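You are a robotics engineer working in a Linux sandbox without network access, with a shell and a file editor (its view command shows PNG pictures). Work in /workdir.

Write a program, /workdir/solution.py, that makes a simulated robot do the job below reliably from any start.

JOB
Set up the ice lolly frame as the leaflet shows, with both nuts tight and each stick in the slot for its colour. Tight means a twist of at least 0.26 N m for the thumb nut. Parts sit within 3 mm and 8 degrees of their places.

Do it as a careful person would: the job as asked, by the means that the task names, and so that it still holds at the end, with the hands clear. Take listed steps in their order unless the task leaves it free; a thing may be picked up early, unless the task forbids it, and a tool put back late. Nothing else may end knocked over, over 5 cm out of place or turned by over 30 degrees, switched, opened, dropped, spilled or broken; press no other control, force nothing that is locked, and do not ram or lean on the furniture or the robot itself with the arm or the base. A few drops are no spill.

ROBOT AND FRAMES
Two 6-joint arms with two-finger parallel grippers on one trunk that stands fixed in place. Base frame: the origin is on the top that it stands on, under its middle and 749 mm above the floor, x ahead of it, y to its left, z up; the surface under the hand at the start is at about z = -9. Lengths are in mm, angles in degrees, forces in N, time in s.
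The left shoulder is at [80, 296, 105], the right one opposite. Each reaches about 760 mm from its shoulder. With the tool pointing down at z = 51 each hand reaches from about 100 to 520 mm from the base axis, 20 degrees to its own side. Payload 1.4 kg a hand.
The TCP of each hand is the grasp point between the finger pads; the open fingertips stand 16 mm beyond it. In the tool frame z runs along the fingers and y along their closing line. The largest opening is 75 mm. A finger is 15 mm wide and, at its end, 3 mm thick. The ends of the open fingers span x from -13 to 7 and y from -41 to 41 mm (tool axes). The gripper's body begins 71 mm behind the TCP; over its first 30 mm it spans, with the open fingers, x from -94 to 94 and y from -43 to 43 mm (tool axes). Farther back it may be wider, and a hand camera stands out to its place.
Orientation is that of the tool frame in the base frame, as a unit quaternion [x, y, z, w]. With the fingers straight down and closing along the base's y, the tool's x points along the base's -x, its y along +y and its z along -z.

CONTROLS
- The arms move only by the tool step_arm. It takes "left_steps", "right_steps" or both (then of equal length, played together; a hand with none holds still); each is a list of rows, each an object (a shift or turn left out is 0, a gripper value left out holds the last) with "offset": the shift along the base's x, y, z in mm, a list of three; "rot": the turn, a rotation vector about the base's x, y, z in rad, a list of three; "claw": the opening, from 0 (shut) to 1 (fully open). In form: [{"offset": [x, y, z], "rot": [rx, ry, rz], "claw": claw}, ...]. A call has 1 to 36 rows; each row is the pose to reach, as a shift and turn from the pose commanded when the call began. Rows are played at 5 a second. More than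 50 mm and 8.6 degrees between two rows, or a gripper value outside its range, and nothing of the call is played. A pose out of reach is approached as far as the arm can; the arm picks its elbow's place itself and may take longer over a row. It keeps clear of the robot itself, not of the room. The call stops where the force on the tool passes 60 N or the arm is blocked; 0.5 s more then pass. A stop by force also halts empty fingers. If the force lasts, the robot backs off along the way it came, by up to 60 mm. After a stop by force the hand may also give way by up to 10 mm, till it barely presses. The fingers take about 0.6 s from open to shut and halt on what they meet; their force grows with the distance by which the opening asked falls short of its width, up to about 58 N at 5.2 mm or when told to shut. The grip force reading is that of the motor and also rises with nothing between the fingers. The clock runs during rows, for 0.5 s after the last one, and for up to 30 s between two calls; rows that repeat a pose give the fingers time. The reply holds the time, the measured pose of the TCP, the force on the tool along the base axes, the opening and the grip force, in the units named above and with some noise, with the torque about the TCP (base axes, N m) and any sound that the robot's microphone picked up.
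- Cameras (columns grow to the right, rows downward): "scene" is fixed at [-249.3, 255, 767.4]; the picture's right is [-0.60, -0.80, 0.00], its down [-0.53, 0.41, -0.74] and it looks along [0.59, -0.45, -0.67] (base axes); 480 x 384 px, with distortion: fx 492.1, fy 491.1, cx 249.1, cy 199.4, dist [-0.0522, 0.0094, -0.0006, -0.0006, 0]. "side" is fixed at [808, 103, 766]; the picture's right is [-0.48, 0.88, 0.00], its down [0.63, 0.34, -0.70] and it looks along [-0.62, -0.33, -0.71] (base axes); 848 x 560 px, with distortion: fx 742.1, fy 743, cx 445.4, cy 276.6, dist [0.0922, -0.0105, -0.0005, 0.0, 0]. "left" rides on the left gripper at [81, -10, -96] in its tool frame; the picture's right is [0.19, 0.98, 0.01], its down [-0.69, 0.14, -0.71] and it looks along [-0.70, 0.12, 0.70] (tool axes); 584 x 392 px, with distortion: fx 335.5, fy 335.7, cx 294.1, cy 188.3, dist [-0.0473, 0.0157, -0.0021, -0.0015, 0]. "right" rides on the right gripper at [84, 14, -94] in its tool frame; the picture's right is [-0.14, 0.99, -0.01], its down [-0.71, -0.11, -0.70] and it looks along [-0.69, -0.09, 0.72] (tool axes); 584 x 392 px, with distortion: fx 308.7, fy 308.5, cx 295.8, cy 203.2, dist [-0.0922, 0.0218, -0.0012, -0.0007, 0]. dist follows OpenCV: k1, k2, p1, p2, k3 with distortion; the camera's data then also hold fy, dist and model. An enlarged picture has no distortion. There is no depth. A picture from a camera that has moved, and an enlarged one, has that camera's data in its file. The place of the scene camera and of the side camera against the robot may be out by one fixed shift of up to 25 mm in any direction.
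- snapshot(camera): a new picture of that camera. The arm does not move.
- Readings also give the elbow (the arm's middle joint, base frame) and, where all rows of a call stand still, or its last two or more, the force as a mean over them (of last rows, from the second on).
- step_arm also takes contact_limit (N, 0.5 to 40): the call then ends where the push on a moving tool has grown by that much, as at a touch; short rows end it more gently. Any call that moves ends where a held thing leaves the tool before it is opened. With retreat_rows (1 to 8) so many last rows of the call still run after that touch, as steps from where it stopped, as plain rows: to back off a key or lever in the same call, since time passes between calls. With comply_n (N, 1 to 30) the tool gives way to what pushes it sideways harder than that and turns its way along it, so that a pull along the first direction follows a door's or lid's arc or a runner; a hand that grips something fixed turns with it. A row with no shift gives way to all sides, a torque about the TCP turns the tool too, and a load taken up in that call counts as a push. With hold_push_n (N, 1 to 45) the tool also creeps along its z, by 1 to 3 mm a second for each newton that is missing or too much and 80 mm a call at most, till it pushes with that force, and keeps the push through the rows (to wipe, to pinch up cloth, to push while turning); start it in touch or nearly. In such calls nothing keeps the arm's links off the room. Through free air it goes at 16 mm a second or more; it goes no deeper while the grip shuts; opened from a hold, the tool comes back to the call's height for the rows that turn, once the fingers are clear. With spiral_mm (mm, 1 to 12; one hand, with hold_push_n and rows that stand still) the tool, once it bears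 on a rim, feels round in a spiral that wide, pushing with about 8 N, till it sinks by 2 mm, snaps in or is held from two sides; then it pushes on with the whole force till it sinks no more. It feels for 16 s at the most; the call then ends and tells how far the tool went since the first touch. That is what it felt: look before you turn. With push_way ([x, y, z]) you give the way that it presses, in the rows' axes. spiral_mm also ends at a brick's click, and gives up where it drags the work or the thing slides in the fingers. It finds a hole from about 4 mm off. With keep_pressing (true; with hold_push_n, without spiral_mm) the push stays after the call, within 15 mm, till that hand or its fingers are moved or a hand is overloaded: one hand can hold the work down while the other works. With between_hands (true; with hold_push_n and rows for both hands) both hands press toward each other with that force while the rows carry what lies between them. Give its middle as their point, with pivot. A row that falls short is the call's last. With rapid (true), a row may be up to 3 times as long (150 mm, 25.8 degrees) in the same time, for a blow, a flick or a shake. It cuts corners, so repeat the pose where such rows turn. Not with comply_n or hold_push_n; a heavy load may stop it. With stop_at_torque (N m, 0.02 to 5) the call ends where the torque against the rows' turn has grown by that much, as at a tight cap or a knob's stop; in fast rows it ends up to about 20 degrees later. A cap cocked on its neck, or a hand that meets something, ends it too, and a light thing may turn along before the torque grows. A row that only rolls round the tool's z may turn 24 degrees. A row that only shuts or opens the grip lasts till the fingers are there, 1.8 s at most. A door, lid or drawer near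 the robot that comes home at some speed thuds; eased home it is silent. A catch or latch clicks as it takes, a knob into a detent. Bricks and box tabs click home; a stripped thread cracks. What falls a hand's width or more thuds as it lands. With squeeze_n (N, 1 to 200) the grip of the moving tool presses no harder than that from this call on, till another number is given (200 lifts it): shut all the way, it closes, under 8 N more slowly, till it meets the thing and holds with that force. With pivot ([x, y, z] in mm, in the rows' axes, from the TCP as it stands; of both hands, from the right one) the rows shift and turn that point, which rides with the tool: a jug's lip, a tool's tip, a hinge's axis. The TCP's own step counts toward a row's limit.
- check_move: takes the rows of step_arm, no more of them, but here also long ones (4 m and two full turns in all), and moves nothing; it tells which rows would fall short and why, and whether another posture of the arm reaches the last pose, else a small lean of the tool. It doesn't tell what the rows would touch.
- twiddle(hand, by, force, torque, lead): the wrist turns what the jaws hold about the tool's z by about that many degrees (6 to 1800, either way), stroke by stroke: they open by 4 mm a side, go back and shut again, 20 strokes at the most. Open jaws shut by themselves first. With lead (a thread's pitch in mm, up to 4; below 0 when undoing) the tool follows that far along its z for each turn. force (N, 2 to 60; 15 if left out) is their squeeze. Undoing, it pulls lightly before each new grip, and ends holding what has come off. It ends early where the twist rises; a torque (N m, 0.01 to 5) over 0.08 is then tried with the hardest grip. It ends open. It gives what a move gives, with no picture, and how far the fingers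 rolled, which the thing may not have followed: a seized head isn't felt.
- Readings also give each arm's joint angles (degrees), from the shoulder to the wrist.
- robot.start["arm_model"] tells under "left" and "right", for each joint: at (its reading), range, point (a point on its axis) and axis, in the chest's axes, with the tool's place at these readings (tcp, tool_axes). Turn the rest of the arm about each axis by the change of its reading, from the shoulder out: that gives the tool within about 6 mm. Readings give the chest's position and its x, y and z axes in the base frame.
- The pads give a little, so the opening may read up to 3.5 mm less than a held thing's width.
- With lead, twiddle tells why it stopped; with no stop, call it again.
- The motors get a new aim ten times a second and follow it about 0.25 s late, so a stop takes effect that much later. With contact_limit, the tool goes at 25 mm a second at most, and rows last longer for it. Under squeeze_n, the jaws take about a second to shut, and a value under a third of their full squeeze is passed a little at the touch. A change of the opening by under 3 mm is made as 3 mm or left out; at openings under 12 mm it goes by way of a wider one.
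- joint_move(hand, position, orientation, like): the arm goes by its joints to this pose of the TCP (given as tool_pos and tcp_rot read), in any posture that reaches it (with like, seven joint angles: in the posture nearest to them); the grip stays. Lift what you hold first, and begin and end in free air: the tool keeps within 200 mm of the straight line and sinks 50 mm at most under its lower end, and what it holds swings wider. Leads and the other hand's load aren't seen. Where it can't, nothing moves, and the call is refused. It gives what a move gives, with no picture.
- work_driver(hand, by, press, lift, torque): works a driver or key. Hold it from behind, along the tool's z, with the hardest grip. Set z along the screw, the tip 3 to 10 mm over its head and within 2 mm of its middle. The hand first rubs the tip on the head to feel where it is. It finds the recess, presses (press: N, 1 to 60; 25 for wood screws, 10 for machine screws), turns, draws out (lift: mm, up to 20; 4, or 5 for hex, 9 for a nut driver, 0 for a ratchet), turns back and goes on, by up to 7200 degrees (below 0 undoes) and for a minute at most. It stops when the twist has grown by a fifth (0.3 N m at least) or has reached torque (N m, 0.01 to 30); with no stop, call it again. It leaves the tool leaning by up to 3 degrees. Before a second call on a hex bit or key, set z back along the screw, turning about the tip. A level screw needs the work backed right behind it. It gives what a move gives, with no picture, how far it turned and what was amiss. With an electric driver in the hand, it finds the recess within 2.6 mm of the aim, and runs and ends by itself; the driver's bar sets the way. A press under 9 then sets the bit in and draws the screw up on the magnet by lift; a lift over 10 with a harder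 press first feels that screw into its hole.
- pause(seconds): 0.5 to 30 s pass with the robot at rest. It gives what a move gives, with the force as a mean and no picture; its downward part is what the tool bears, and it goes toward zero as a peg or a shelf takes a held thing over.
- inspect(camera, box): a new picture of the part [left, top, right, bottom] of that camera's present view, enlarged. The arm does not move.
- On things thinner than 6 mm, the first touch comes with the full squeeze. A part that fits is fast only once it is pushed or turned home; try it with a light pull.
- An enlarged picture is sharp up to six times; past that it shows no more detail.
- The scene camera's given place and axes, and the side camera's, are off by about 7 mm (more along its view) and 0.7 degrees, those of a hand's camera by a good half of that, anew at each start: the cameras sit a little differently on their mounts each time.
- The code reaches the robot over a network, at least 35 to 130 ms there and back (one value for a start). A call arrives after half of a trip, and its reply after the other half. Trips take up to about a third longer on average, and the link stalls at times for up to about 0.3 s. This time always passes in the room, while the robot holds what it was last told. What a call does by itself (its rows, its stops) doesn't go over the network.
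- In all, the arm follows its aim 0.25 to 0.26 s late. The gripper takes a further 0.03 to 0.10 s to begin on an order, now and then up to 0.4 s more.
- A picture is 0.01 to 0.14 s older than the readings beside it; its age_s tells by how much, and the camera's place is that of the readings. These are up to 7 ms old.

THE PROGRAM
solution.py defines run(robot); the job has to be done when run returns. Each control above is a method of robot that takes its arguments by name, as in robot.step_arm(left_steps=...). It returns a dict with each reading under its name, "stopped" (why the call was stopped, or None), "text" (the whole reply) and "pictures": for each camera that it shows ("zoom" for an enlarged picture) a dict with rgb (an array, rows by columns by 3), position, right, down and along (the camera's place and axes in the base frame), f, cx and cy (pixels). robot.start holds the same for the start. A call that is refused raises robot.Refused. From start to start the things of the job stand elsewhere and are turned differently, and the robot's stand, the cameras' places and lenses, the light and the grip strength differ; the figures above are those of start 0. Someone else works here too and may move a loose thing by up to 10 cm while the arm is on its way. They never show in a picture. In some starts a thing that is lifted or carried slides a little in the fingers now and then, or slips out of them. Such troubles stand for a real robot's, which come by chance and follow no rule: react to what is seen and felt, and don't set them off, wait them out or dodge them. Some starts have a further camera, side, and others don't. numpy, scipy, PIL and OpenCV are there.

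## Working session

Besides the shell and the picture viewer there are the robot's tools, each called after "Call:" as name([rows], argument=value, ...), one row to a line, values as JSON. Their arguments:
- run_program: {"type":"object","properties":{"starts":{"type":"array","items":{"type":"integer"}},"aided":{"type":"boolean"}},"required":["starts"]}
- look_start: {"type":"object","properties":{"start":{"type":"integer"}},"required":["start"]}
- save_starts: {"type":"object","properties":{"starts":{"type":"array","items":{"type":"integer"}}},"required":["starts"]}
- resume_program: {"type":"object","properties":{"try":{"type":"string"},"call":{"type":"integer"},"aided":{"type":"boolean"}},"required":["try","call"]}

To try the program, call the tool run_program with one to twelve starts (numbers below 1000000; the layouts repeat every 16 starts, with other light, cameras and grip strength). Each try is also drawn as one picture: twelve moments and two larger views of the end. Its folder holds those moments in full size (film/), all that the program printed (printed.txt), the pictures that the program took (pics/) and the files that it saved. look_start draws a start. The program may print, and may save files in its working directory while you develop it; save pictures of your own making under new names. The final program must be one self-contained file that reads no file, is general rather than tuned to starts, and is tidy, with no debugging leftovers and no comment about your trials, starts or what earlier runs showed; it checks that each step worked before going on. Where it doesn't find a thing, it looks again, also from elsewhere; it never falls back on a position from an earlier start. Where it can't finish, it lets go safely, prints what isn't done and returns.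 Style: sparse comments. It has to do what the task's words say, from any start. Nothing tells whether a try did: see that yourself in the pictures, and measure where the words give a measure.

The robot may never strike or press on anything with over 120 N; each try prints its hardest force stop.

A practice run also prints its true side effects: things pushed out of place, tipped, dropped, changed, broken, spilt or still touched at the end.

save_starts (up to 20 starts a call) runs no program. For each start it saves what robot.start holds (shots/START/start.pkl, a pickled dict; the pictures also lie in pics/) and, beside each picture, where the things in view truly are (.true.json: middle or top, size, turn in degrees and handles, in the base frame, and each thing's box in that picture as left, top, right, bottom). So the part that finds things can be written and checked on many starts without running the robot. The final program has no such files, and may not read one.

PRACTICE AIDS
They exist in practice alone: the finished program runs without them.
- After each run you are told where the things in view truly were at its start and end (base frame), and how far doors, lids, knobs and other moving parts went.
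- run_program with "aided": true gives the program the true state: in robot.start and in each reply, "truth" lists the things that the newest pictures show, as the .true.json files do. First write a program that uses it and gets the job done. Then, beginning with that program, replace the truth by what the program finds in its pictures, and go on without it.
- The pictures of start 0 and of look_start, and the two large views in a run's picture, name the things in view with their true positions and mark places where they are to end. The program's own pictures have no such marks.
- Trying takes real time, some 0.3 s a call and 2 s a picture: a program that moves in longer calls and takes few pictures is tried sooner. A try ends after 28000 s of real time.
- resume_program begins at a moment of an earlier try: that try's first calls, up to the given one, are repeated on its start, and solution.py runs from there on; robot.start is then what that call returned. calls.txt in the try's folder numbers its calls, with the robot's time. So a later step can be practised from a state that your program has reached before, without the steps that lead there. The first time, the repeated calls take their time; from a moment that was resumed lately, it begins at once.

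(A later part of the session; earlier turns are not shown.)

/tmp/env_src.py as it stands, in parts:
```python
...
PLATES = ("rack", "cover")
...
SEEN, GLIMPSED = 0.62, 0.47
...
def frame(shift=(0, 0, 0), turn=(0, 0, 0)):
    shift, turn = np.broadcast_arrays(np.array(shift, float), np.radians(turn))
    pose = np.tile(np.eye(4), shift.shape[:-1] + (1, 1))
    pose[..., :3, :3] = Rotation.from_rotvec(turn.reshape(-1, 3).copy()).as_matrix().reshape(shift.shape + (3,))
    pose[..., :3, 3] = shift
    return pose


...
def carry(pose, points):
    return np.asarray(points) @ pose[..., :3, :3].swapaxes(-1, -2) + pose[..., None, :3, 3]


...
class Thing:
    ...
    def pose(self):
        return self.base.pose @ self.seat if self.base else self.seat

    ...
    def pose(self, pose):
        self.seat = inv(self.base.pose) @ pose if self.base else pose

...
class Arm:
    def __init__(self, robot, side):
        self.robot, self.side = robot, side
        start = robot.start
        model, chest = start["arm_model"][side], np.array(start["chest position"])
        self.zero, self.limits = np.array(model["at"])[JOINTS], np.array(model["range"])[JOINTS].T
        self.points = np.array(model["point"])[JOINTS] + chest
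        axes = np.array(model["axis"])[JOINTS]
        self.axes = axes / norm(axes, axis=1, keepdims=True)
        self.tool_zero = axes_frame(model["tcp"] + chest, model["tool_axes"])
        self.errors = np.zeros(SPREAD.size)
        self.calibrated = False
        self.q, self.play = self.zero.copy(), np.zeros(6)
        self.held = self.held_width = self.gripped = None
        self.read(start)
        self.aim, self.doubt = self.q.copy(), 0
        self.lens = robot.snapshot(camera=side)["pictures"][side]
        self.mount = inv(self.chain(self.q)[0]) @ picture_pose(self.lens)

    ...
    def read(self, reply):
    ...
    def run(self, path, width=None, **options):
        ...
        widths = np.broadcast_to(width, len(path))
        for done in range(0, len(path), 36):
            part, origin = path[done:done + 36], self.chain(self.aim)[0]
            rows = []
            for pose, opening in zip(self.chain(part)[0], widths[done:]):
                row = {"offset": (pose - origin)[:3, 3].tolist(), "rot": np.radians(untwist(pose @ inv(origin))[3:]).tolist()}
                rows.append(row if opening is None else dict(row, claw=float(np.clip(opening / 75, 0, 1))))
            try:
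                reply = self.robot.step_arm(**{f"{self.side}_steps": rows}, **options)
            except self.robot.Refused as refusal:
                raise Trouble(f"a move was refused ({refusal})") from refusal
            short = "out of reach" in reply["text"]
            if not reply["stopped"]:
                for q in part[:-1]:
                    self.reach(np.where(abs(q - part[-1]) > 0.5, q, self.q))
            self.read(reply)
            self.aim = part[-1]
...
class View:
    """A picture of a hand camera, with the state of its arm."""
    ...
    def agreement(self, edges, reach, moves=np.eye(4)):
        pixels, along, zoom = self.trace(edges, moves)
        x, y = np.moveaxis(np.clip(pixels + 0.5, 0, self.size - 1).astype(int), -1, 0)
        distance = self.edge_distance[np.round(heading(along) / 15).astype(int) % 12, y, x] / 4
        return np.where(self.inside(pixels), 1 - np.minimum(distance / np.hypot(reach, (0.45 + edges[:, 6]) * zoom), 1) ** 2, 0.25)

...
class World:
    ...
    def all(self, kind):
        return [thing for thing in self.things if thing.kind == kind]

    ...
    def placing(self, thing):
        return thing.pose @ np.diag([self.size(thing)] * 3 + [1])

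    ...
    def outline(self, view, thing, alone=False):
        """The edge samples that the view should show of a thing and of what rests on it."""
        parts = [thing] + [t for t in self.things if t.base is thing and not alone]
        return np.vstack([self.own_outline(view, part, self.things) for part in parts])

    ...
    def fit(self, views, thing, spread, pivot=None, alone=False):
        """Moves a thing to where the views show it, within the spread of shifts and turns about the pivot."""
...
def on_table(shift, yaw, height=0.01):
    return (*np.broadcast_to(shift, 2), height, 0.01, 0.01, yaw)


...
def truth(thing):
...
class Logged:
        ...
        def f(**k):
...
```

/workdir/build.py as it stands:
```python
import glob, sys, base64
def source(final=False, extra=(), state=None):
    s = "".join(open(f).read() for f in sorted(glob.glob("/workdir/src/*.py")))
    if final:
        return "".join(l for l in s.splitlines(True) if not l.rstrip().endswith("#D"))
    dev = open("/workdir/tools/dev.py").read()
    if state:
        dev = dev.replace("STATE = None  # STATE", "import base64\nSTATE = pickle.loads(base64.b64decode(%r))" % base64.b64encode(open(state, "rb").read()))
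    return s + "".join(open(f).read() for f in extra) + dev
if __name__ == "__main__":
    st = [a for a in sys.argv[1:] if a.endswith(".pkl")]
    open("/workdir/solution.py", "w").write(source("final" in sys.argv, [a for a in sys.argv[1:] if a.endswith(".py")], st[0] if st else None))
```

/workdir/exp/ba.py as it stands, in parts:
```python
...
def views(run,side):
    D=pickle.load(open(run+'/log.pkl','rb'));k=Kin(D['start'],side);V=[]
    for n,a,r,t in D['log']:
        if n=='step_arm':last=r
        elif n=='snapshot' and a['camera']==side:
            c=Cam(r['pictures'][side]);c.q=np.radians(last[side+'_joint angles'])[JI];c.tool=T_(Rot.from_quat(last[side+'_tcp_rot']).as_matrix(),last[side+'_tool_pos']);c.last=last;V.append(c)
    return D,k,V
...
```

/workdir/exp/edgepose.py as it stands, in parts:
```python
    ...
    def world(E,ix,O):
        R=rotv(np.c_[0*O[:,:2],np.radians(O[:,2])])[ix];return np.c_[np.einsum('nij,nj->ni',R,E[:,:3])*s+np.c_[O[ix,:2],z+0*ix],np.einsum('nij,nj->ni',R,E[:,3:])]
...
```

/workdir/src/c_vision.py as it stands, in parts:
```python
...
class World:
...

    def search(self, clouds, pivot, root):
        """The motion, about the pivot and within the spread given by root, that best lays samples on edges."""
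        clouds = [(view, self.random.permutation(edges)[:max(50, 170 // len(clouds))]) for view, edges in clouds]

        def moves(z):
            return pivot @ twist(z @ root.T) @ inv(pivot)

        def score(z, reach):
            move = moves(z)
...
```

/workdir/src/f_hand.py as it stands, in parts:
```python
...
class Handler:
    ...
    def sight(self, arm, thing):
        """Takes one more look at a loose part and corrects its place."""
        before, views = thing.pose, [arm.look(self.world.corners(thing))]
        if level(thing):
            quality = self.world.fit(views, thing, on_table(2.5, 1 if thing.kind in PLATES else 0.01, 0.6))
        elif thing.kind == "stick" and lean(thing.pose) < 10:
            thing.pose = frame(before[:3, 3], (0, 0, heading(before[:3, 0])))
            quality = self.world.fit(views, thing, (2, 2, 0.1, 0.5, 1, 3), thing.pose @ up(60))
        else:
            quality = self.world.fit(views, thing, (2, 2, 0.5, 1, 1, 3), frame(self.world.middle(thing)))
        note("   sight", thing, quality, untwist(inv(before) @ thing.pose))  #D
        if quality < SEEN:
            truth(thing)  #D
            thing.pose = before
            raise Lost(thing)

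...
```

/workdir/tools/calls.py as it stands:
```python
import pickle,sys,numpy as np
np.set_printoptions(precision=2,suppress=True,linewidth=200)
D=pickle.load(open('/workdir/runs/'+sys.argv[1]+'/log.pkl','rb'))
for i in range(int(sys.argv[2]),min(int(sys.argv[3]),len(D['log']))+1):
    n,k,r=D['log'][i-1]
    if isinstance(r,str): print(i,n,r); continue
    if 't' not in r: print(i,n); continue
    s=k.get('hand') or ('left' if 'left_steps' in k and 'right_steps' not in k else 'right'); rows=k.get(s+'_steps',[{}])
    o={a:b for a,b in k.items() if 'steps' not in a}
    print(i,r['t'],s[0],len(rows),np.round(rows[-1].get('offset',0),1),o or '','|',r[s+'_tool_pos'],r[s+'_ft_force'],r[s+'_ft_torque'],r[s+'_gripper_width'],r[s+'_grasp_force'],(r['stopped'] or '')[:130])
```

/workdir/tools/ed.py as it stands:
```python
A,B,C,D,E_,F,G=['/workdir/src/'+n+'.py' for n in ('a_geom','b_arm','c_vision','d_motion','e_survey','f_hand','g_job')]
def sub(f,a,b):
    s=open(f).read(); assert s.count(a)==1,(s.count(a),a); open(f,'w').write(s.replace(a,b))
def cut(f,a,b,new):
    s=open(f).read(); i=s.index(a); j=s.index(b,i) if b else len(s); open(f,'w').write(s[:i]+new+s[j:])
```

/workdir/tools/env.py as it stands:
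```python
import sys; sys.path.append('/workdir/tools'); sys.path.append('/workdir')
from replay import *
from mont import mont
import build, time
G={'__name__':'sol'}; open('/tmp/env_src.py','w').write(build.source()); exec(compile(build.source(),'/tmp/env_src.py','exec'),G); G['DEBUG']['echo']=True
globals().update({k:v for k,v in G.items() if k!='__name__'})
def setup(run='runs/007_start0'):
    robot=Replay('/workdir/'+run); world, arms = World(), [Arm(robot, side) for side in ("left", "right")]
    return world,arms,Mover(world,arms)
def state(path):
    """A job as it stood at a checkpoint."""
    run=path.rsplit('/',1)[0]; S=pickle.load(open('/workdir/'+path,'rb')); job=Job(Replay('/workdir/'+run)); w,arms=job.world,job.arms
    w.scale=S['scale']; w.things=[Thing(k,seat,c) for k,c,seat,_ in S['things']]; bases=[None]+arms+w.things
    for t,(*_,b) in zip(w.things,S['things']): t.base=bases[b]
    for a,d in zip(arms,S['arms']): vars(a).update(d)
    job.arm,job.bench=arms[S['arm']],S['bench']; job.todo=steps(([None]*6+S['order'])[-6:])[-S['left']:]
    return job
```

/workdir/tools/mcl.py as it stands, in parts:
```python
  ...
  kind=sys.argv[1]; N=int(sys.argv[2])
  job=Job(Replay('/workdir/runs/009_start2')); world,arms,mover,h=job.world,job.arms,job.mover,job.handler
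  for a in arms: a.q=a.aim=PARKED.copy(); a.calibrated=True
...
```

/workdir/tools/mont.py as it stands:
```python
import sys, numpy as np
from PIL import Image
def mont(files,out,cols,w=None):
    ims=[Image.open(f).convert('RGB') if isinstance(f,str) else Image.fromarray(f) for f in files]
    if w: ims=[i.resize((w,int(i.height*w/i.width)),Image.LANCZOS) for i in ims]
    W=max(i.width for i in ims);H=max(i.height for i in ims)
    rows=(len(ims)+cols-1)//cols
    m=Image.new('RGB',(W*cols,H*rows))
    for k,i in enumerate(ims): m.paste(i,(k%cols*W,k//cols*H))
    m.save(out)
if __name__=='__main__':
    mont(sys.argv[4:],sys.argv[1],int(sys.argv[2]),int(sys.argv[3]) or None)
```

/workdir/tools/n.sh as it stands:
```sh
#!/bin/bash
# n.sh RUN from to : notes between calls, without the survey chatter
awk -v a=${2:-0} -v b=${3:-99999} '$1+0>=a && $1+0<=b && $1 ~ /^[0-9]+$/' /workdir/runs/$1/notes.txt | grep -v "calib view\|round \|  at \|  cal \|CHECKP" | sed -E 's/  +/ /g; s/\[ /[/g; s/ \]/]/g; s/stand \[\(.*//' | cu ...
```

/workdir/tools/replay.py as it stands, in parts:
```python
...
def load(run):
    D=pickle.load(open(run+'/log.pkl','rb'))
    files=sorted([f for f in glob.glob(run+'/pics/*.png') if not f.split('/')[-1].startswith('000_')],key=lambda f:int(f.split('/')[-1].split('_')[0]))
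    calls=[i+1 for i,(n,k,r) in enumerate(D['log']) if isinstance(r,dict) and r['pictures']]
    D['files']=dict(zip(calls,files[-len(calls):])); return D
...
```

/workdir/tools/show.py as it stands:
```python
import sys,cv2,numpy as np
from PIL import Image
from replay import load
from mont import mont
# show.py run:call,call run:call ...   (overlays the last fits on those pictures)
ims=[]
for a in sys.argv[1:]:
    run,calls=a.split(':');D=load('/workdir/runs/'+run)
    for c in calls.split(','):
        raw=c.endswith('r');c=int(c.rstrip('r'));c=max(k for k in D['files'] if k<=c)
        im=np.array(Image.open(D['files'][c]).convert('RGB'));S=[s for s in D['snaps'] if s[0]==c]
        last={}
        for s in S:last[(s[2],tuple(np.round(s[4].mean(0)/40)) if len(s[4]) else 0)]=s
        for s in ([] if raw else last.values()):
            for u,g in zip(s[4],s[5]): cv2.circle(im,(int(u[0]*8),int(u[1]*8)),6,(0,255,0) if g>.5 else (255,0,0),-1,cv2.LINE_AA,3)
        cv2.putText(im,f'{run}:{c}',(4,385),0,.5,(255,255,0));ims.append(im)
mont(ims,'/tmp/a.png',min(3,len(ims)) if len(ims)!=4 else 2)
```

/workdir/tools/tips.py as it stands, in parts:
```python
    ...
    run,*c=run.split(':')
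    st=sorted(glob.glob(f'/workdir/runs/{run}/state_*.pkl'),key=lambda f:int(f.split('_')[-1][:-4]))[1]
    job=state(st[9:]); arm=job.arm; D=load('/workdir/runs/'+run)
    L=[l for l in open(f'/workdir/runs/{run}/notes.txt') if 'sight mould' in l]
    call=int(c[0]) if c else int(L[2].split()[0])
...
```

View /tmp/a.png

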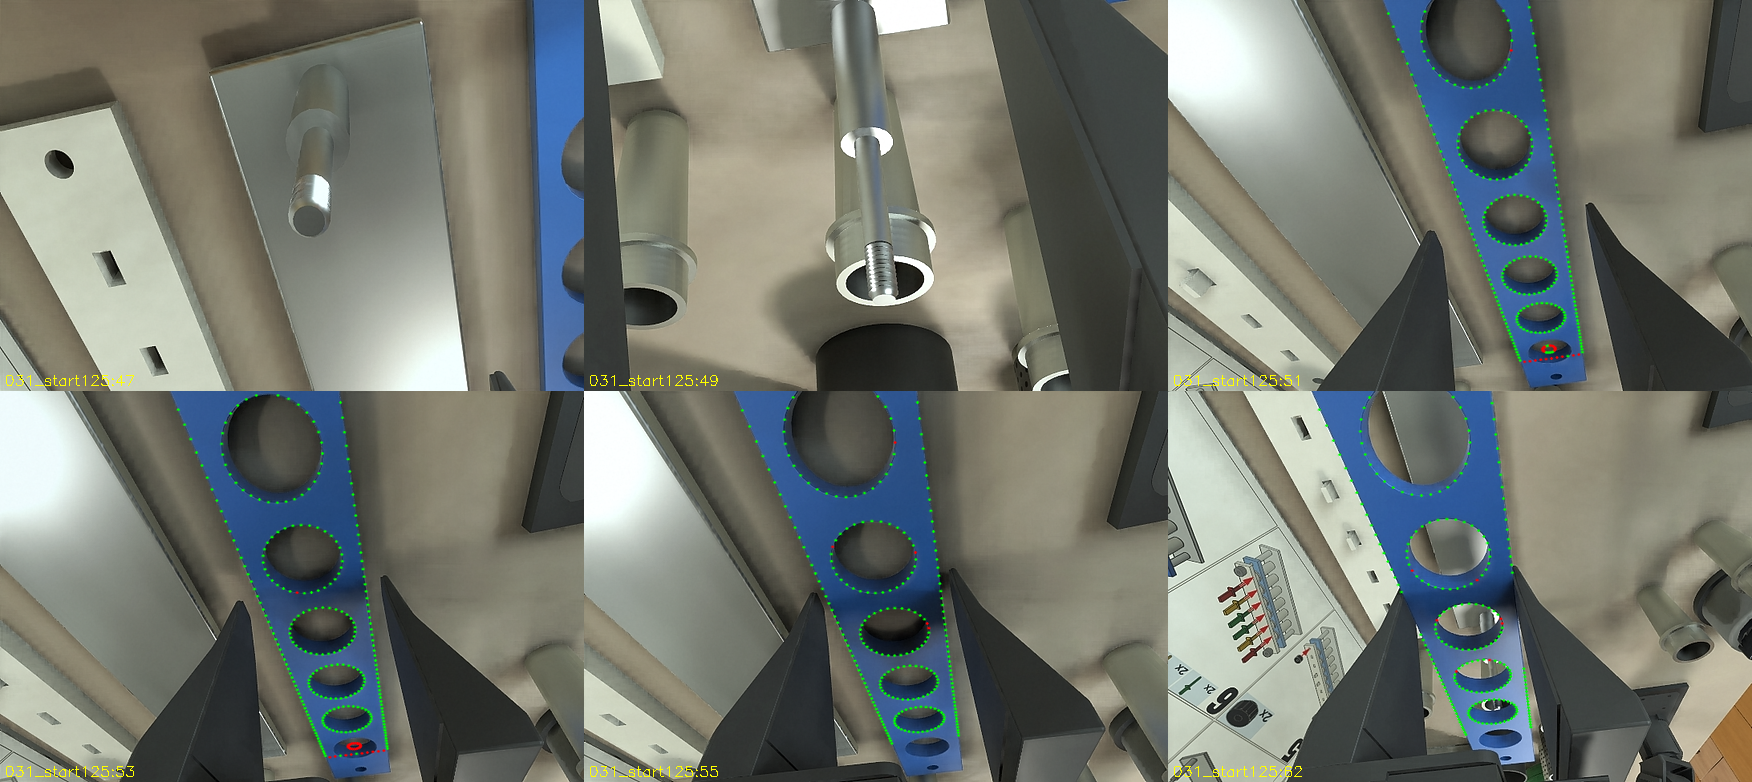

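```bash
cd /workdir && export OMP_NUM_THREADS=1 && cat > tools/alias.py <<'EOF'
from env import *
import re
for run in sys.argv[1:]:
    run=run.split('/')[-1]; D=load('/workdir/runs/'+run); L=open(f'/workdir/runs/{run}/notes.txt').read().split('\n'); out=run[4:]
    sts=sorted(int(f.split('_')[-1][:-4]) for f in glob.glob(f'/workdir/runs/{run}/state_*.pkl'))
    for kind in PLATES:
        calls=[int(l.split()[0]) for l in L if 'sight '+kind in l][:3]
        if not calls: continue
        job=state(f'runs/{run}/state_{max(s for s in sts if s<calls[0])}.pkl'); arm,w=job.arm,job.world; t=w.all(kind)[0]; out+=' | '+kind
        for call in calls:
            arm.read([r for n,k,r in D['log'][:call] if n=='step_arm'][-1])
            v=View(dict(D['log'][call-1][2]['pictures']['zoom'],rgb=np.array(Image.open(D['files'][call]).convert('RGB'))),arm)
            p=t.pose; res=[]
            for k in (-1,1,0):
                t.pose=p@frame((42*k*w.scale,0,0)); q=w.fit([v],t,on_table(2.5,1,.6)); e=w.outline(v,t)
                end=(abs(carry(inv(w.placing(t)),e[:,:3])[:,0])>130)&(abs(e[:,3:6]@t.pose[:3,0])<.99)
                res.append('%d/%d(%d)'%(100*q,100*v.agreement(e[end],2).mean() if end.any() else -1,end.sum()))
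            out+='\n      '+' '.join(res)
    print(out.replace('\n      ','  ; '))
EOF
cd tools; (python3 alias.py ../runs/027_* > /tmp/m1.txt & python3 alias.py ../runs/031_start12[45] ../runs/023_start{15,3,33,54} ../runs/022_start{19,23,24,28,31} > /tmp/m2.txt; wait; cat /tmp/m1.txt /tmp/m2.txt | sed 's/| cover/\n      cover/')
```

```text
start100 | rack  ; 72/0(27) 85/17(29) 97/96(29)  ; 89/-1(0) 86/26(29) 96/96(29)  ; 91/-1(0) 83/20(29) 94/-1(0) 
      cover  ; 75/19(30) 67/24(30) 92/92(30)  ; 76/20(30) 80/54(7) 92/91(30)  ; 75/18(30) 91/-1(0) 92/96(7)
start101 | rack  ; 75/0(18) 82/8(29) 94/94(29)  ; 81/-1(0) 83/17(29) 93/92(29)  ; 87/-1(0) 83/12(29) 92/90(11) 
      cover  ; 70/0(18) 77/12(30) 93/93(30)  ; 71/0(18) 75/10(30) 92/90(30)  ; 90/-1(0) 77/17(30) 93/95(18)
start102 | rack  ; 76/0(18) 87/26(29) 96/96(29)  ; 81/-1(0) 84/17(29) 95/97(29)  ; 89/-1(0) 84/14(29) 96/97(18) 
      cover  ; 70/0(22) 78/20(30) 96/94(30)  ; 68/0(24) 78/22(30) 95/93(30)  ; 84/-1(0) 76/19(30) 93/94(30)
start103 | rack  ; 71/16(24) 81/3(29) 96/92(29)  ; 89/-1(0) 82/8(29) 95/90(13)  ; 95/-1(0) 81/3(29) 94/-1(0) 
      cover  ; 77/24(30) 63/0(30) 95/91(30)  ; 74/12(30) 81/-1(0) 93/91(30)  ; 75/11(30) 91/-1(0) 94/-1(0)
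start104 | rack  ; 73/6(26) 84/15(29) 95/97(29)  ; 89/-1(0) 83/15(29) 95/94(11)  ; 95/-1(0) 84/16(29) 95/-1(0) 
      cover  ; 77/26(30) 70/34(30) 93/95(30)  ; 76/19(30) 85/-1(0) 93/92(30)  ; 76/19(30) 93/-1(0) 93/-1(0)
start106 | rack  ; 76/12(25) 85/8(29) 95/92(29)  ; 93/-1(0) 86/14(29) 96/100(5)  ; 95/-1(0) 84/17(29) 95/-1(0)
start107 | rack  ; 72/0(25) 85/19(29) 95/96(29)  ; 82/-1(0) 84/20(29) 94/97(29)  ; 89/-1(0) 85/29(29) 95/100(9) 
      cover  ; 65/0(26) 77/16(30) 93/93(30)  ; 73/0(13) 76/16(30) 92/94(30)  ; 92/-1(0) 76/19(30) 92/95(9)
start110 | rack  ; 75/0(11) 82/5(29) 95/96(29)  ; 88/-1(0) 84/15(29) 94/93(18)  ; 94/-1(0) 82/1(29) 95/-1(0) 
      cover  ; 77/19(30) 67/13(30) 92/90(30)  ; 77/15(30) 83/-1(0) 95/91(30)  ; 76/18(30) 91/-1(0) 92/-1(0)
start34 | rack  ; 83/10(29) 73/41(29) 96/96(29)  ; 85/23(29) 88/-1(0) 95/93(18)  ; 84/8(29) 96/-1(0) 96/-1(0) 
      cover  ; 78/23(30) 63/0(30) 96/89(30)  ; 79/19(30) 81/-1(0) 95/94(30)  ; 78/21(30) 90/-1(0) 93/-1(0)
start57 | rack  ; 75/19(20) 85/21(29) 96/97(29)  ; 83/-1(0) 84/16(29) 95/97(29)  ; 93/-1(0) 86/16(29) 97/100(3) 
      cover  ; 68/12(30) 79/19(30) 95/96(30)  ; 79/0(7) 76/20(30) 95/94(30)  ; 91/-1(0) 78/23(30) 93/96(9)
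start124 | rack  ; 71/0(28) 82/9(29) 96/97(29)  ; 86/-1(0) 82/14(29) 93/91(29)  ; 92/-1(0) 82/15(29) 94/-1(0)
start125 | rack  ; 96/97(29) 87/18(29) 89/23(29)  ; 96/-1(0) 87/22(29) 87/7(29)  ; 94/-1(0) 84/10(29) 94/-1(0)
start15 | rack  ; 81/10(29) 81/-1(0) 95/93(29)  ; 82/19(29) 94/-1(0) 93/-1(0)  ; 88/0(9) 94/-1(0) 94/-1(0) 
      cover  ; 84/-1(0) 78/18(30) 96/93(30)  ; 93/-1(0) 78/15(30) 96/-1(0)  ; 94/-1(0) 87/56(3) 94/-1(0)
start3 | rack  ; 76/4(21) 85/9(29) 96/96(29)  ; 87/-1(0) 85/19(29) 95/95(29)  ; 91/-1(0) 86/22(29) 95/-1(0) 
      cover  ; 79/24(30) 68/0(30) 93/94(30)  ; 81/27(30) 82/0(5) 94/91(30)  ; 79/19(30) 94/-1(0) 94/93(7)
start33 | rack  ; 74/10(18) 84/20(29) 96/97(29)  ; 89/-1(0) 83/14(29) 95/94(11)  ; 96/-1(0) 85/19(29) 95/-1(0) 
      cover  ; 77/19(30) 66/0(18) 92/90(30)  ; 75/13(30) 83/-1(0) 94/91(30)  ; 76/15(30) 90/-1(0) 94/-1(0)
start54 | rack  ; 71/0(24) 82/9(29) 94/94(29)  ; 89/-1(0) 83/19(29) 94/95(9)  ; 95/-1(0) 83/15(29) 95/-1(0) 
      cover  ; 66/0(25) 76/8(30) 95/93(30)  ; 87/-1(0) 78/18(30) 96/93(30)  ; 94/-1(0) 77/23(30) 95/-1(0)
start19 | rack  ; 86/25(29) 80/20(29) 38/20(29)  ; 38/0(5) 34/13(33) 35/7(33)  ; 42/14(7) 40/15(33) 43/22(33)
start23 | rack  ; 75/18(23) 84/12(29) 95/97(29)  ; 90/-1(0) 85/20(29) 96/100(7)  ; 94/-1(0) 83/9(29) 95/-1(0)
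start24 | rack  ; 72/0(18) 81/8(29) 92/93(29)  ; 86/-1(0) 83/13(29) 92/87(18)  ; 92/-1(0) 81/11(29) 92/-1(0)
start28 | rack  ; 72/0(18) 80/8(29) 92/94(29)  ; 80/-1(0) 82/17(29) 92/87(29)  ; 88/-1(0) 81/4(29) 92/97(9)
start31 | rack  ; 85/11(29) 73/0(25) 94/92(29)  ; 85/19(29) 88/-1(0) 94/92(18)  ; 84/5(29) 95/-1(0) 95/-1(0)
```

```bash
cd /workdir && python3 - <<'EOF'
import sys; sys.path.append('tools')
from ed import *
sub(C,'''    def search(self, clouds''','''    def out_of_step(self, view, thing):
        """Tells whether a plate's end belies its pose, as when each hole has been matched with its neighbour."""
        edges = self.outline(view, thing)
        end = (abs(carry(inv(self.placing(thing)), edges[:, :3])[:, 0]) > 130) & (abs(edges[:, 3:6] @ thing.pose[:3, 0]) < 0.99)
        return end.sum() > 10 and view.agreement(edges[end], 2).mean() < GLIMPSED

    def search(self, clouds''')
sub(F,'''        if quality < SEEN:
            truth(thing)  #D''','''        if quality < SEEN or self.world.out_of_step(views[0], thing):
            truth(thing)  #D''')
EOF
for s in 111 120 122; do echo == $s; tools/n.sh 031_start$s 70 999 150 | grep -E "DROP|LIES|RELAY|TROUBLE|stopped|again|close|pick|set down|SLID|STEP|shut" | sed -E 's/Step\(.*\)//' | awk '/STEP/{s=$0} /DROP/{d=1} {print}' | grep -v "tilt 20.00\|tilt 10.00" | cut -c1-110 | head -48; done
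```

```text
== 111
72 shut 51.00 [0.65 -0.13 -0.32 0.11 0.07 0.2] [0.02 -0.22 0.03 0.02 0.02 -0.06]
86 STEP  [0.5, 0.0, 0.48, 0.0, 0.48, 0.0, 0.5, 0.0, 0.47, 0.0, 0.46, 0.0]
93 shut 34.20 [-0.3 0.18 -0.02 0.06 0.02 0.13] [0.33 -0.14 0.48 -0.02 -0.01 0.01]
93 DROP mould [233.33 366.36 132.63]
96 LIES []
96 TROUBLE Lost the mould is not where it should be
119 again mould 120 10 [0.73, 0.73]
125 close 0.87 [235.77 363.12 -0.12 0.3 0.63 25.75]
125 STEP  [0.5, 0.02, 0.48, 0.0, 0.48, 0.0, 0.5, 0.02, 0.47, 0.0, 0.46, 0.0]
132 shut 34.10 [0.1 -0.05 0.75 -0.21 0.15 0.03] [-0.24 -0.03 0.31 0. 0.01 -0.01]
147 STEP  [0.51, 0.0, 0.48, 0.0, 0.48, 0.0, 0.47, 0.0, 0.46, 0.0]
155 shut 34.20 [0.13 0.99 -0.09 0.14 -0.03 -0.1] [-0.24 -0.25 0.01 0.02 0.02 -0.03]
157 DROP mould [259.36 301.43 153.46]
160 LIES [([187.0, 242.0, 10.0], -27.0, 84)]
160 TROUBLE Lost the mould is not where it should be
183 again mould 120 5 []
187 again mould 120 10 [0.68, 0.68]
193 close 0.73 [211.41 276.99 13.49 82.73 54.86 -96.]
193 STEP  [0.34, 0.0, 0.48, 0.0, 0.48, 0.0, 0.46, 0.0, 0.46, 0.0]
201 shut 34.40 [-0. 0.65 0.67 -0.01 -0.08 0.04] [0.11 -0.32 0.15 0. 0.03 -0.01]
202 stopped left stopped in row 5 (left hand): the held thing left the tool; the commanded pose is now the mea
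202 TROUBLE Lost the mould is not where it should be
225 again mould 120 10 [0.63, 0.63]
231 close 0.84 [392.24 362.15 -0.25 -0.36 0.12 6.66]
231 STEP  [0.34, 0.0, 0.45, 0.0, 0.48, 0.0, 0.45, 0.0, 0.46, 0.0]
239 shut 34.40 [0.46 0.26 0.1 -0.1 0.13 0.02] [0.58 0.47 0.44 0.02 0.01 -0.01]
254 STEP  [0.34, 0.0, 0.45, 0.0, 0.44, 0.0, 0.45, 0.0]
261 shut 34.30 [-0.15 0.16 -0.41 0.02 0.11 0.06] [0.37 0.17 -0.08 -0.02 0. -0.02]
263 DROP mould [199.45 485.27 162.12]
266 LIES [([196.0, 586.0, 10.0], -157.0, 84), ([187.0, 242.0, 10.0], -27.0, 84)]
266 TROUBLE Lost the mould is not where it should be
289 again mould 120 7 []
293 again mould 120 10 [0.62, 0.63, 0.63]
299 close 0.82 [208.33 543.64 15.7 -70.71 60.41 73.69]
299 STEP  [0.34, 0.0, 0.45, 0.0, 0.44, 0.0, 0.04, 0.0]
307 shut 34.40 [-0.71 0.02 -0.16 0.05 -0.06 -0.04] [-0.53 -0.21 0.38 -0.03 0.03 -0.01]
322 STEP  [0.34, 0.0, 0.46, 0.0, 0.04, 0.0]
330 shut 33.60 [-0.09 -0.33 0.44 0.13 0. -0.04] [-0.33 -0.19 0.73 -0.01 0. -0.04]
331 stopped left stopped in row 6 (left hand): the held thing left the tool; the commanded pose is now the mea
331 TROUBLE Lost the mould is not where it should be
355 again mould 120 8 []
359 again mould 120 10 [0.57, 0.56, 0.56]
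365 close 0.81 [431.55 331.86 11.97 -35.68 78.52 40.18]
365 STEP  [0.34, 0.0, 0.0, 0.0, 0.04, 0.0]
365 pick mould left [211.41 276.99 13.49 82.73 54.86 -96.] tilt 52.00
372 shut 34.20 [0.45 -0.8 -0.52 -0.24 -0.69 0.09] [0.06 0.32 0.56 -0.04 0.01 0.02]
389 STEP  [0.0, 0.0, 0.04, 0.0]
389 RELAY 0.28 [216.16 219.76 13.36 -58.04 68.39 64.91]
== 120
95 STEP  [0.0, 0.86]
99 pick rack right [210.27 -215.5 0. 0. 0. -82.] tilt 0.00
107 shut 48.50 [0.56 -0.2 -0.58 -0.08 -0.02 -0.03] [0.11 -0.37 0.26 -0.01 -0.02 0.]
121 STEP  [0.0, 0.47, 0.0, 0.49, 0.0, 0.44, 0.0, 0.49, 0.0, 0.45, 0.0, 0.47]
129 shut 32.50 [0.58 0.07 0.75 -0.17 0.05 -0.06] [0.15 0.42 -0.01 0.02 0.03 0.]
130 stopped right stopped in row 7 (right hand): the held thing left the tool; the commanded pose is now the m
130 TROUBLE Lost the mould is not where it should be
153 again mould 120 10 [0.71, 0.72]
159 close 0.79 [212.67 -20.77 -0.41 0.04 0.04 -12.71]
159 STEP  [0.0, 0.47, 0.03, 0.49, 0.0, 0.44, 0.0, 0.49, 0.0, 0.45, 0.0, 0.47]
166 shut 31.90 [-0.25 -0. 0.05 -0.05 0.08 0.34] [-0.77 -1.04 0.2 0. 0.01 -0.02]
170 hold mould 31.40 [0.86 0.89 0.86] [-0.92 0.46 -0.27 0.04 -1.36 -0.] SLID
181 STEP  [0.0, 0.46, 0.0, 0.48, 0.0, 0.45, 0.0, 0.45, 0.0, 0.47]
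189 shut 32.50 [0.13 -0.19 0.27 -0.03 0.11 0.13] [-0.05 -0.5 0.09 -0.01 0. -0.03]
191 DROP mould [313.81 -217.17 173.22]
194 LIES [([433.0, -158.0, 16.0], -73.0, 88)]
194 TROUBLE Lost the mould is not where it should be
217 again mould 120 10 [0.47]
223 close 0.37 [322.42 -233.94 -0.85 -1.34 0.08 -0.86]
227 again mould 120 10 [0.73]
233 close 0.69 [475.3 -146.96 18.95 117.07 13.77 -119.5]
239 again mould 240 15 [0.71, 0.71]
245 close 0.74 [476.78 -150.74 21.75 116.07 12.05 -119.94]
245 STEP  [0.0, 0.46, 0.0, 0.04, 0.0, 0.44, 0.0, 0.45, 0.0, 0.47]
253 shut 31.40 [-0.59 -0.21 0.67 0.1 -0.05 -0.09] [0.61 1.01 1.67 -0.02 0.04 0.02]
265 stopped right stopped in row 13 (right hand): the force on the tool changed by as much as was asked; the c
268 STEP  [0.0, 0.47, 0.0, 0.04, 0.0, 0.45, 0.0, 0.46]
276 shut 31.50 [-0.11 0.1 0.26 -0.22 0.15 0.01] [-0.58 -0.41 -0.09 0.04 -0.02 -0.04]
278 DROP mould [330.48 -231.12 226.53]
281 LIES [([433.0, -158.0, 16.0], -73.0, 88), ([436.0, -224.0, 17.0], 117.0, 83)]
281 TROUBLE Lost the mould is not where it should be
304 again mould 120 10 []
308 again mould 120 10 [0.69, 0.5]
314 close 0.72 [402.03 -230.15 21.27 -4.83 82.47 3.48]
314 STEP  [0.0, 0.0, 0.0, 0.04, 0.0, 0.45, 0.0, 0.46]
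322 shut 31.40 [-0.83 0.2 -0.15 0.03 -0.11 -0.01] [0.51 0.3 0.9 -0.05 0.02 -0.01]
337 STEP  [0.0, 0.0, 0.0, 0.04, 0.0, 0.46]
345 shut 32.70 [-0.68 -0.81 -0.26 -0.04 -0.04 -0.06] [-0.24 0.18 0.55 0.01 -0.01 0.02]
349 hold mould 32.50 [0.69 0.85 0.83] [1.29 0.3 0.86 0.08 2.98 -0.01] SLID
360 STEP  [0.0, 0.0, 0.0, 0.0]
360 RELAY 0.33 [231.53 -366.73 12.71 -70.04 60.88 78.33]
360 pick mould right [402.03 -230.15 21.27 -4.83 82.47 3.48] tilt 90.00
368 shut 29.30 [-0.59 0.42 -0.31 -0.22 -0.06 -0.08] [0.02 0.14 0.58 0.01 -0.02 0.02]
372 set down [232. -367.05 13.23 -70.07 61.08 78.22] [0.3 -0.2 1.3 -0.02 0.01 -0.01]
374 STEP  [0.0, 0.43, 0.0, 0.0]
374 pick mould right [232. -367.05 13.23 -70.07 61.08 78.22] tilt 40.00
382 shut 32.70 [0.06 -0.21 -0.09 -0.14 -0.21 -0.05] [-0.33 -0.14 0.19 0.08 -0.02 -0.03]
397 STEP  [0.0, 0.0]
== 122
82 STEP  [0.0, 0.45, 0.0, 0.36, 0.0, 0.47, 0.0, 0.46, 0.0, 0.4, 0.0, 0.43]
89 shut 32.60 [0.12 -0.27 0.27 -0.16 0.09 0.04] [-0.1 -0.4 -0.18 0. -0.01 0.02]
91 DROP mould [329.39 -161.65 189.31]
94 LIES [([181.0, -100.0, 14.0], -101.0, 84)]
94 TROUBLE Lost the mould is not where it should be
117 again mould 120 10 [0.59, 0.59]
123 close 0.22 [319.41 -94.15 0.49 -0.2 -1.46 -7.39]
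127 again mould 120 10 []
133 again mould 240 15 [0.62]
139 close 0.17 [473.45 -326.82 -5.2 65.3 57.79 -80.8]
147 again mould 420 20 [0.65, 0.49, 0.5]
153 close 0.01 [402.83 239.85 9.17 9.16 82.73 -9.63]
159 close 0.03 [397.05 -502.5 -2.07 -10.03 1.21 -1.44]
159 TROUBLE Hopeless the mould was not found again
159 SKIP  the mould was not found again
160 STEP  [0.05, 0.48, 0.05, 0.39, 0.06, 0.48, 0.05, 0.43, 0.06, 0.45]
167 shut 33.00 [0.12 -0.07 -0.68 0.2 0.09 0.04] [0.07 -0.67 0.27 0.04 -0.03 0.01]
182 STEP  [0.0, 0.47, 0.0, 0.39, 0.0, 0.42, 0.0, 0.45]
189 shut 33.30 [-0.32 -0.42 -0.27 -0.13 0.05 0.03] [-0.27 -0.33 0.42 0. -0.03 0.]
191 DROP mould [286.13 29.95 139.8]
194 LIES [([181.0, -100.0, 14.0], -101.0, 84)]
194 TROUBLE Lost the mould is not where it should be
217 again mould 120 10 [0.83, 0.82, 0.82]
223 close 0.82 [285.38 23.46 0.43 0.03 0.01 4.61]
223 STEP  [0.0, 0.47, 0.0, 0.39, 0.03, 0.42, 0.0, 0.45]
231 shut 33.30 [0.04 -0.38 0.03 0.12 -0. -0.06] [0.54 0.43 0.69 -0.03 0.01 0.02]
246 STEP  [0.0, 0.39, 0.0, 0.43, 0.0, 0.45]
253 shut 32.00 [-0.08 -0.67 0.14 -0.12 0.02 -0.09] [0.75 1.55 0.48 -0.07 0. 0.03]
255 DROP mould [325.63 -5.42 169.35]
258 LIES [([181.0, -100.0, 14.0], -101.0, 84), ([442.0, 37.0, 14.0], -85.0, 84), ([413.0, 0.0, 14.0], -87.0, 8
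258 TROUBLE Lost the mould is not where it should be
281 again mould 120 10 [0.47, 0.52]
287 close 0.34 [320.6 -89.54 -2.15 0.13 0.84 -14.42]
291 again mould 120 10 [0.72, 0.73, 0.75, 0.73, 0.6]
297 close 0.86 [371.35 -4.25 12.31 2.95 84.66 1.65]
297 STEP  [0.0, 0.39, 0.0, 0.43, 0.0, 0.0]
299 TROUBLE Lost the mould is not where it should be
322 again mould 120 9 []
326 again mould 120 10 [0.63]
332 close 0.87 [399.9 30.16 12.33 -2.22 84.54 4.36]
332 STEP  [0.0, 0.39, 0.0, 0.0, 0.0, 0.0]
332 pick mould right [398.81 124.49 0. -0. 0. 1.58] tilt 30.00
339 shut 33.20 [-1.18 -0.63 -0.3 0.07 -0.17 0.23] [1.81 1.73 1.48 -0.07 0. -0.01]
354 STEP  [0.0, 0.0, 0.0, 0.0]
354 RELAY 0.07 [215.07 -142.65 12.92 -70.19 60.78 78.5]
354 pick mould right [371.35 -4.25 12.31 2.95 84.66 1.65] tilt 115.00
362 shut 26.50 [-0.38 -0.12 0.52 0.02 -0.13 -0.07] [-0.17 -0.18 0.41 0.05 -0.02 0.]
366 stopped right stopped in row 16 (right hand): the force on the tool changed by as much as was asked; the c
```

```bash
cd /workdir && for s in 112 113 114 115 117 124; do echo == $s; tools/n.sh 031_start$s 70 999 150 | grep -E "DROP|LIES|RELAY|TROUBLE|again|close" | sed -E 's/Step\(.*\)//; s/is not where it should be//' | cut -c1-70 | tr '\n' ';'; echo; done; tools/n.sh 031_start122 362 999 110 | grep -E "DROP|LIES|RELAY|TROUBLE|again|close|stopped|set down|pick"; ls tools
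```

```text
== 112
84 DROP mould [206.61 -18.83 144.55];87 LIES [];87 TROUBLE Lost the mould ;110 again mould 120 10 [0.63, 0.64];116 close 0.74 [208.36 -18.17 -1.81 0.32 0.65 -7.13];120 again mould 120 10 [0.66, 0.66];126 close 0.78 [211.33 -18.04 0.11 0.07 0.12 7.64];160 DROP mould [282.28 -34.29 130.55];163 LIES [];163 TROUBLE Lost the mould ;186 again mould 120 9 [0.72, 0.7];192 close 0.68 [283.39 -30.96 0.84 -0.14 -0.84 6.36];196 again mould 120 10 [0.67, 0.47, 0.66];202 close 0.61 [282.54 -29.85 -1.98 0.99 0.57 3.17];208 close 0.65 [283.51 -29.6 -1.3 0.04 -0.1 2.44];215 again mould 240 15 [0.68];221 close 0.81 [281.56 -31.97 1.27 -0.05 0.2 2.16];277 DROP mould [382.21 -119.59 161.76];280 LIES [([437.0, -103.0, 14.0], -94.0, 88)];280 TROUBLE Lost the mould ;303 again mould 120 10 [];307 again mould 120 10 [0.61, 0.61, 0.61, 0.61];313 close 0.64 [396.19 -103.34 23.42 4.94 90.38 -1.48];319 close 0.77 [395.53 -102.67 21.21 5.02 87.59 -1.7];341 TROUBLE Trouble a move was refused (row 1 steps farther than a row;377 DROP mould [353.29 84. 133.89];380 LIES [([437.0, -103.0, 14.0], -94.0, 88)];380 TROUBLE Lost the mould ;404 again mould 120 9 [0.72, 0.71, 0.72, 0.72];410 close 0.81 [346.19 99.69 -1.65 0.13 0.17 0.76];434 RELAY 0.18 [203.49 -269.92 12.08 -68.54 61.92 76.66];440 TROUBLE Lost the mould ;445 again mould 120 10 [];449 again mould 120 10 [0.69, 0.69];455 close 0.70 [397.92 -104.34 19.06 5.97 87.54 -1.21];461 close 0.64 [396.9 -103.56 20.07 4.94 87.56 -1.8];467 again mould 240 15 [0.66, 0.66, 0.63];473 close 0.69 [395.78 -102.33 20.96 1.47 88.23 -5.4];473 RELAY 0.05 [214.62 -379.36 12.08 -68.54 61.92 76.66];
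== 113
80 DROP mould [342.69 -232.16 172.69];83 LIES [([437.0, -189.0, 20.0], -97.0, 84)];83 TROUBLE Lost the mould ;106 again mould 120 10 [];110 again mould 120 10 [0.64, 0.64];116 close 0.80 [400.32 -192.61 19.73 4.15 83.57 -8.1];148 DROP mould [186.13 68.74 127.93];151 LIES [([437.0, -189.0, 20.0], -97.0, 84), ([213.0, 77.0, 11.0], -9;151 TROUBLE Lost the mould ;174 again mould 120 9 [];178 again mould 120 10 [0.6, 0.59];184 close 0.68 [176.14 73.15 15.02 1.48 85.35 -4.96];190 close 0.81 [176.82 73.83 12.9 5.04 84.45 -1.83];225 DROP mould [332.61 -201.22 165.55];228 LIES [([437.0, -189.0, 20.0], -97.0, 84), ([213.0, 77.0, 11.0], -9;228 TROUBLE Lost the mould ;251 again mould 120 10 [0.47];257 close 0.29 [336.76 -118.22 -0.03 0.69 -2.51 -8.08];261 again mould 120 10 [];267 again mould 240 15 [0.5];273 close 0.07 [401.89 -190.08 16.51 7.22 80.26 -8.14];281 again mould 420 20 [0.62];287 close 0.02 [-23.05 -213.07 4.1 87.34 38.06 -107.16];287 TROUBLE Hopeless the mould was not found again;287 SKIP  the mould was not found again;335 RELAY 0.19 [172.21 -330.33 12.08 -57.53 68.67 64.35];
== 114
104 DROP mould [141.47 78.95 117.34];107 LIES [([183.0, 71.0, 16.0], -119.0, 84)];107 TROUBLE Lost the mould ;131 again mould 120 10 [];135 again mould 120 10 [0.53, 0.53];141 close 0.63 [136.54 88.94 15.81 21.2 83.01 -22.51];147 close 0.75 [138.59 91.93 14.12 20.27 83.17 -23.87];179 DROP mould [200.28 113.32 130.24];182 LIES [([182.0, 71.0, 16.0], -119.0, 84), ([154.0, 154.0, 16.0], 10;182 TROUBLE Lost the mould ;205 again mould 120 9 [];209 again mould 120 10 [0.59, 0.5, 0.58];215 close 0.66 [183.81 161.18 16.34 113.48 10.79 -123.89];221 close 0.52 [182.9 161.85 18.27 113.38 12.46 -124.59];227 again mould 240 15 [0.48, 0.62, 0.46, 0.45, 0.63];233 close 0.69 [183.77 162.38 15.62 112.93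 10.51 -123.57];269 DROP mould [363.57 31.8 183.43];272 LIES [([182.0, 71.0, 16.0], -119.0, 84), ([154.0, 154.0, 16.0], 10;272 TROUBLE Lost the mould ;295 again mould 120 10 [];299 again mould 120 10 [0.62, 0.61, 0.62];305 close 0.86 [399.39 81.58 11.63 -31.04 80.44 30.73];336 RELAY 0.34 [219.15 -228.4 12.97 -74.96 57.25 83.84];373 RELAY 0.31 [248.1 -334.52 12.97 -74.96 57.25 83.84];379 TROUBLE Lost the mould ;384 again mould 120 5 [];388 again mould 120 10 [0.51, 0.48];394 close 0.76 [140.02 106.53 10.67 15.11 84.28 -24.48];406 TROUBLE Lost the stand ;
== 115
85 DROP mould [251.67 368.45 126.97];88 LIES [([205.0, 332.0, 9.0], -33.0, 84)];88 TROUBLE Lost the mould ;111 again mould 120 6 [];115 again mould 120 10 [0.58, 0.56, 0.58, 0.58];122 close 0.65 [228.03 363.59 13.04 87.73 47.91 -96.74];128 close 0.77 [227.2 363.65 12.9 87.56 49.28 -97.29];182 DROP mould [422.62 375.2 129.32];185 LIES [([205.0, 332.0, 9.0], -33.0, 84)];185 TROUBLE Lost the mould ;208 again mould 120 7 [0.66, 0.66];214 close 0.78 [419.25 388.99 -0.92 -0.06 0.24 -6.08];291 TROUBLE Trouble the hand does not get to the mould;
== 117
95 DROP mould [216.65 -43.86 134.25];98 LIES [([235.0, -103.0, 9.0], 3.0, 84)];98 TROUBLE Lost the mould ;121 again mould 120 8 [];125 again mould 120 10 [0.69];131 close 0.68 [228.17 -64.22 11.53 59.85 68.54 -65.63];137 again mould 240 15 [0.66, 0.68, 0.68, 0.52];143 close 0.70 [228.91 -65.84 14.07 60.07 68.18 -65.18];199 DROP mould [329.53 -22.39 132.62];202 LIES [([235.0, -103.0, 9.0], 3.0, 84), ([383.0, 46.0, 9.0], 95.0, ;202 TROUBLE Lost the mould ;225 again mould 120 5 [];229 again mould 120 10 [0.66, 0.66];235 close 0.83 [345.61 29.54 11.65 -18.85 82.72 16.1];270 DROP mould [382.7 -146.35 184.99];273 LIES [([235.0, -103.0, 9.0], 3.0, 84), ([383.0, 46.0, 9.0], 95.0, ;273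 TROUBLE Lost the mould ;296 again mould 120 10 [];300 again mould 120 10 [];306 again mould 240 15 [];314 again mould 420 20 [];314 TROUBLE Hopeless the mould was not found again;314 SKIP  the mould was not found again;338 RELAY 0.32 [202.81 -270. 12.57 -70.01 60.9 78.3];365 TROUBLE Lost the stand ;381 TROUBLE Lost the stand ;
== 124
130 DROP mould [197.37 16.77 133.88];133 LIES [];133 TROUBLE Lost the mould ;156 again mould 120 10 [0.67, 0.66];162 close 0.62 [196.44 21.16 -1.85 -0.38 0.18 12.32];166 again mould 120 10 [0.64, 0.64];172 close 0.83 [195.19 22.64 0.06 -0.26 0.2 -4.39];229 DROP mould [351.61 -57.19 153.35];232 LIES [([400.0, -17.0, 16.0], -81.0, 84)];232 TROUBLE Lost the mould ;255 again mould 120 10 [];259 again mould 120 10 [0.45];265 close 0.68 [365.7 -27.53 11.64 -19.69 82.77 20.98];272 again mould 240 15 [0.61, 0.61];278 close 0.69 [366.47 -27.66 11.58 -17.35 83.23 23.07];303 RELAY 0.31 [206.52 -282.61 13.45 -61.14 66.62 68.38];
366 stopped right stopped in row 16 (right hand): the force on the tool changed by as much as was asked; the c
366 set down [240. -129.89 36.67 -70.51 53.94 74.29] [-0.7 -1.6 -1.7 0.04 -0.14 -0.02]
368 pick mould right [240. -129.89 36.67 -70.51 53.94 74.29] tilt 64.00
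370 TROUBLE Lost the mould is not where it should be
393 again mould 120 10 [0.49, 0.5, 0.45]
399 close 0.12 [316.91 -137.87 4.43 -0.82 1.7 60.43]
403 again mould 120 10 [0.68, 0.57, 0.57, 0.68]
409 close 0.76 [142.78 -105.86 13.4 -6.68 83.9 4.26]
409 RELAY 0.15 [230.79 -251.52 12.92 -70.19 60.78 78.5]
409 pick mould right [399.9 30.16 12.33 -2.22 84.54 4.36] tilt 115.00
420 set down [231.04 -251.99 12.84 -70.47 60.73 78.37] [-0.6 0.2 5.7 -0.17 0.02 -0.04]
422 pick mould right [231.04 -251.99 12.84 -70.47 60.73 78.37] tilt 64.00
445 RELAY 0.36 [246.52 -360.39 12.92 -70.19 60.78 78.5]
445 pick mould right [142.78 -105.86 13.4 -6.68 83.9 4.26] tilt 90.00
454 TROUBLE Lost the mould is not where it should be
457 stopped right stopped in row 16 (right hand): the force on the tool changed by as much as was asked; the c
457 set down [187.76 -182.74 19.34 -2.59 89.53 -61.47] [-2.1 -1.8 -1. -0.02 0. 0.04]
481 again mould 120 10 []
485 again mould 120 10 [0.47]
491 close 0.80 [244.68 -127.6 13.43 -72.63 59.53 77.65]
491 pick mould right [244.68 -127.6 13.43 -72.63 59.53 77.65] tilt 52.00
alias.py
calls.py
dev.py
ed.py
env.py
feas.py
grips.py
lay.py
lint.py
mc.py
mcl.py
mkstate.py
mont.py
n.sh
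ql.py
replay.py
show.py
st.py
tips.py
tq.py
```

```bash
cd /workdir && tools/n.sh 031_start113 228 229 200; tools/n.sh 031_start112 338 343 250;  python3 tools/calls.py 031_start112 338 342 | cut -c1-250; python3 tools/show.py 031_start124:160,162 031_start113:249r 031_start114:406 031_start117:365 031_start122:131r
```

```text
228 LIES [([437.0, -189.0, 20.0], -97.0, 84), ([213.0, 77.0, 11.0], -94.0, 84), ([335.0, -207.0, 92.0], -45.0, 61)]
228 TROUBLE Lost the mould is not where it should be
338 hold mould 30.00 [0.38 0.84 0.82] [1.49 0.53 1.67 0.36 10.03 -0.05] SLID
338 entered [-3.34 -1.93 -6.82 -3.34 -1.93 -6.82] [0.2 0.9 7.7 -0.06 0.11 -0.02]
339 down [4.6 1.63 1.67 0.3 -0.96 0.29] [3.6 -0.1 3.1 0.05 0. 0.07]
340 hold mould 30.00 [0.33 0.78 0.76] [-0.43 0.22 0.67 -0.27 11.32 0.06] SLID
341 REFUSED step_arm row 1 steps farther than a row can; nothing moved
341 TROUBLE Trouble a move was refused (row 1 steps farther than a row can; nothing moved)
338 inspect
339 648.2 r 13 [ -0.8  -0.8 -47.5] {'contact_limit': 11} | [345.2, -199.8, 88.0] [3.6, -0.1, 3.1] [0.05, 0.0, 0.07] 30.0 26.0 
340 inspect
341 step_arm row 1 steps farther than a row can; nothing moved
342 652.2 r 11 [ 0.2 -0.6 75. ]  | [342.7, -203.2, 160.6] [-0.9, 0.4, -1.3] [0.04, 0.0, -0.01] 29.5 28.9 
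```

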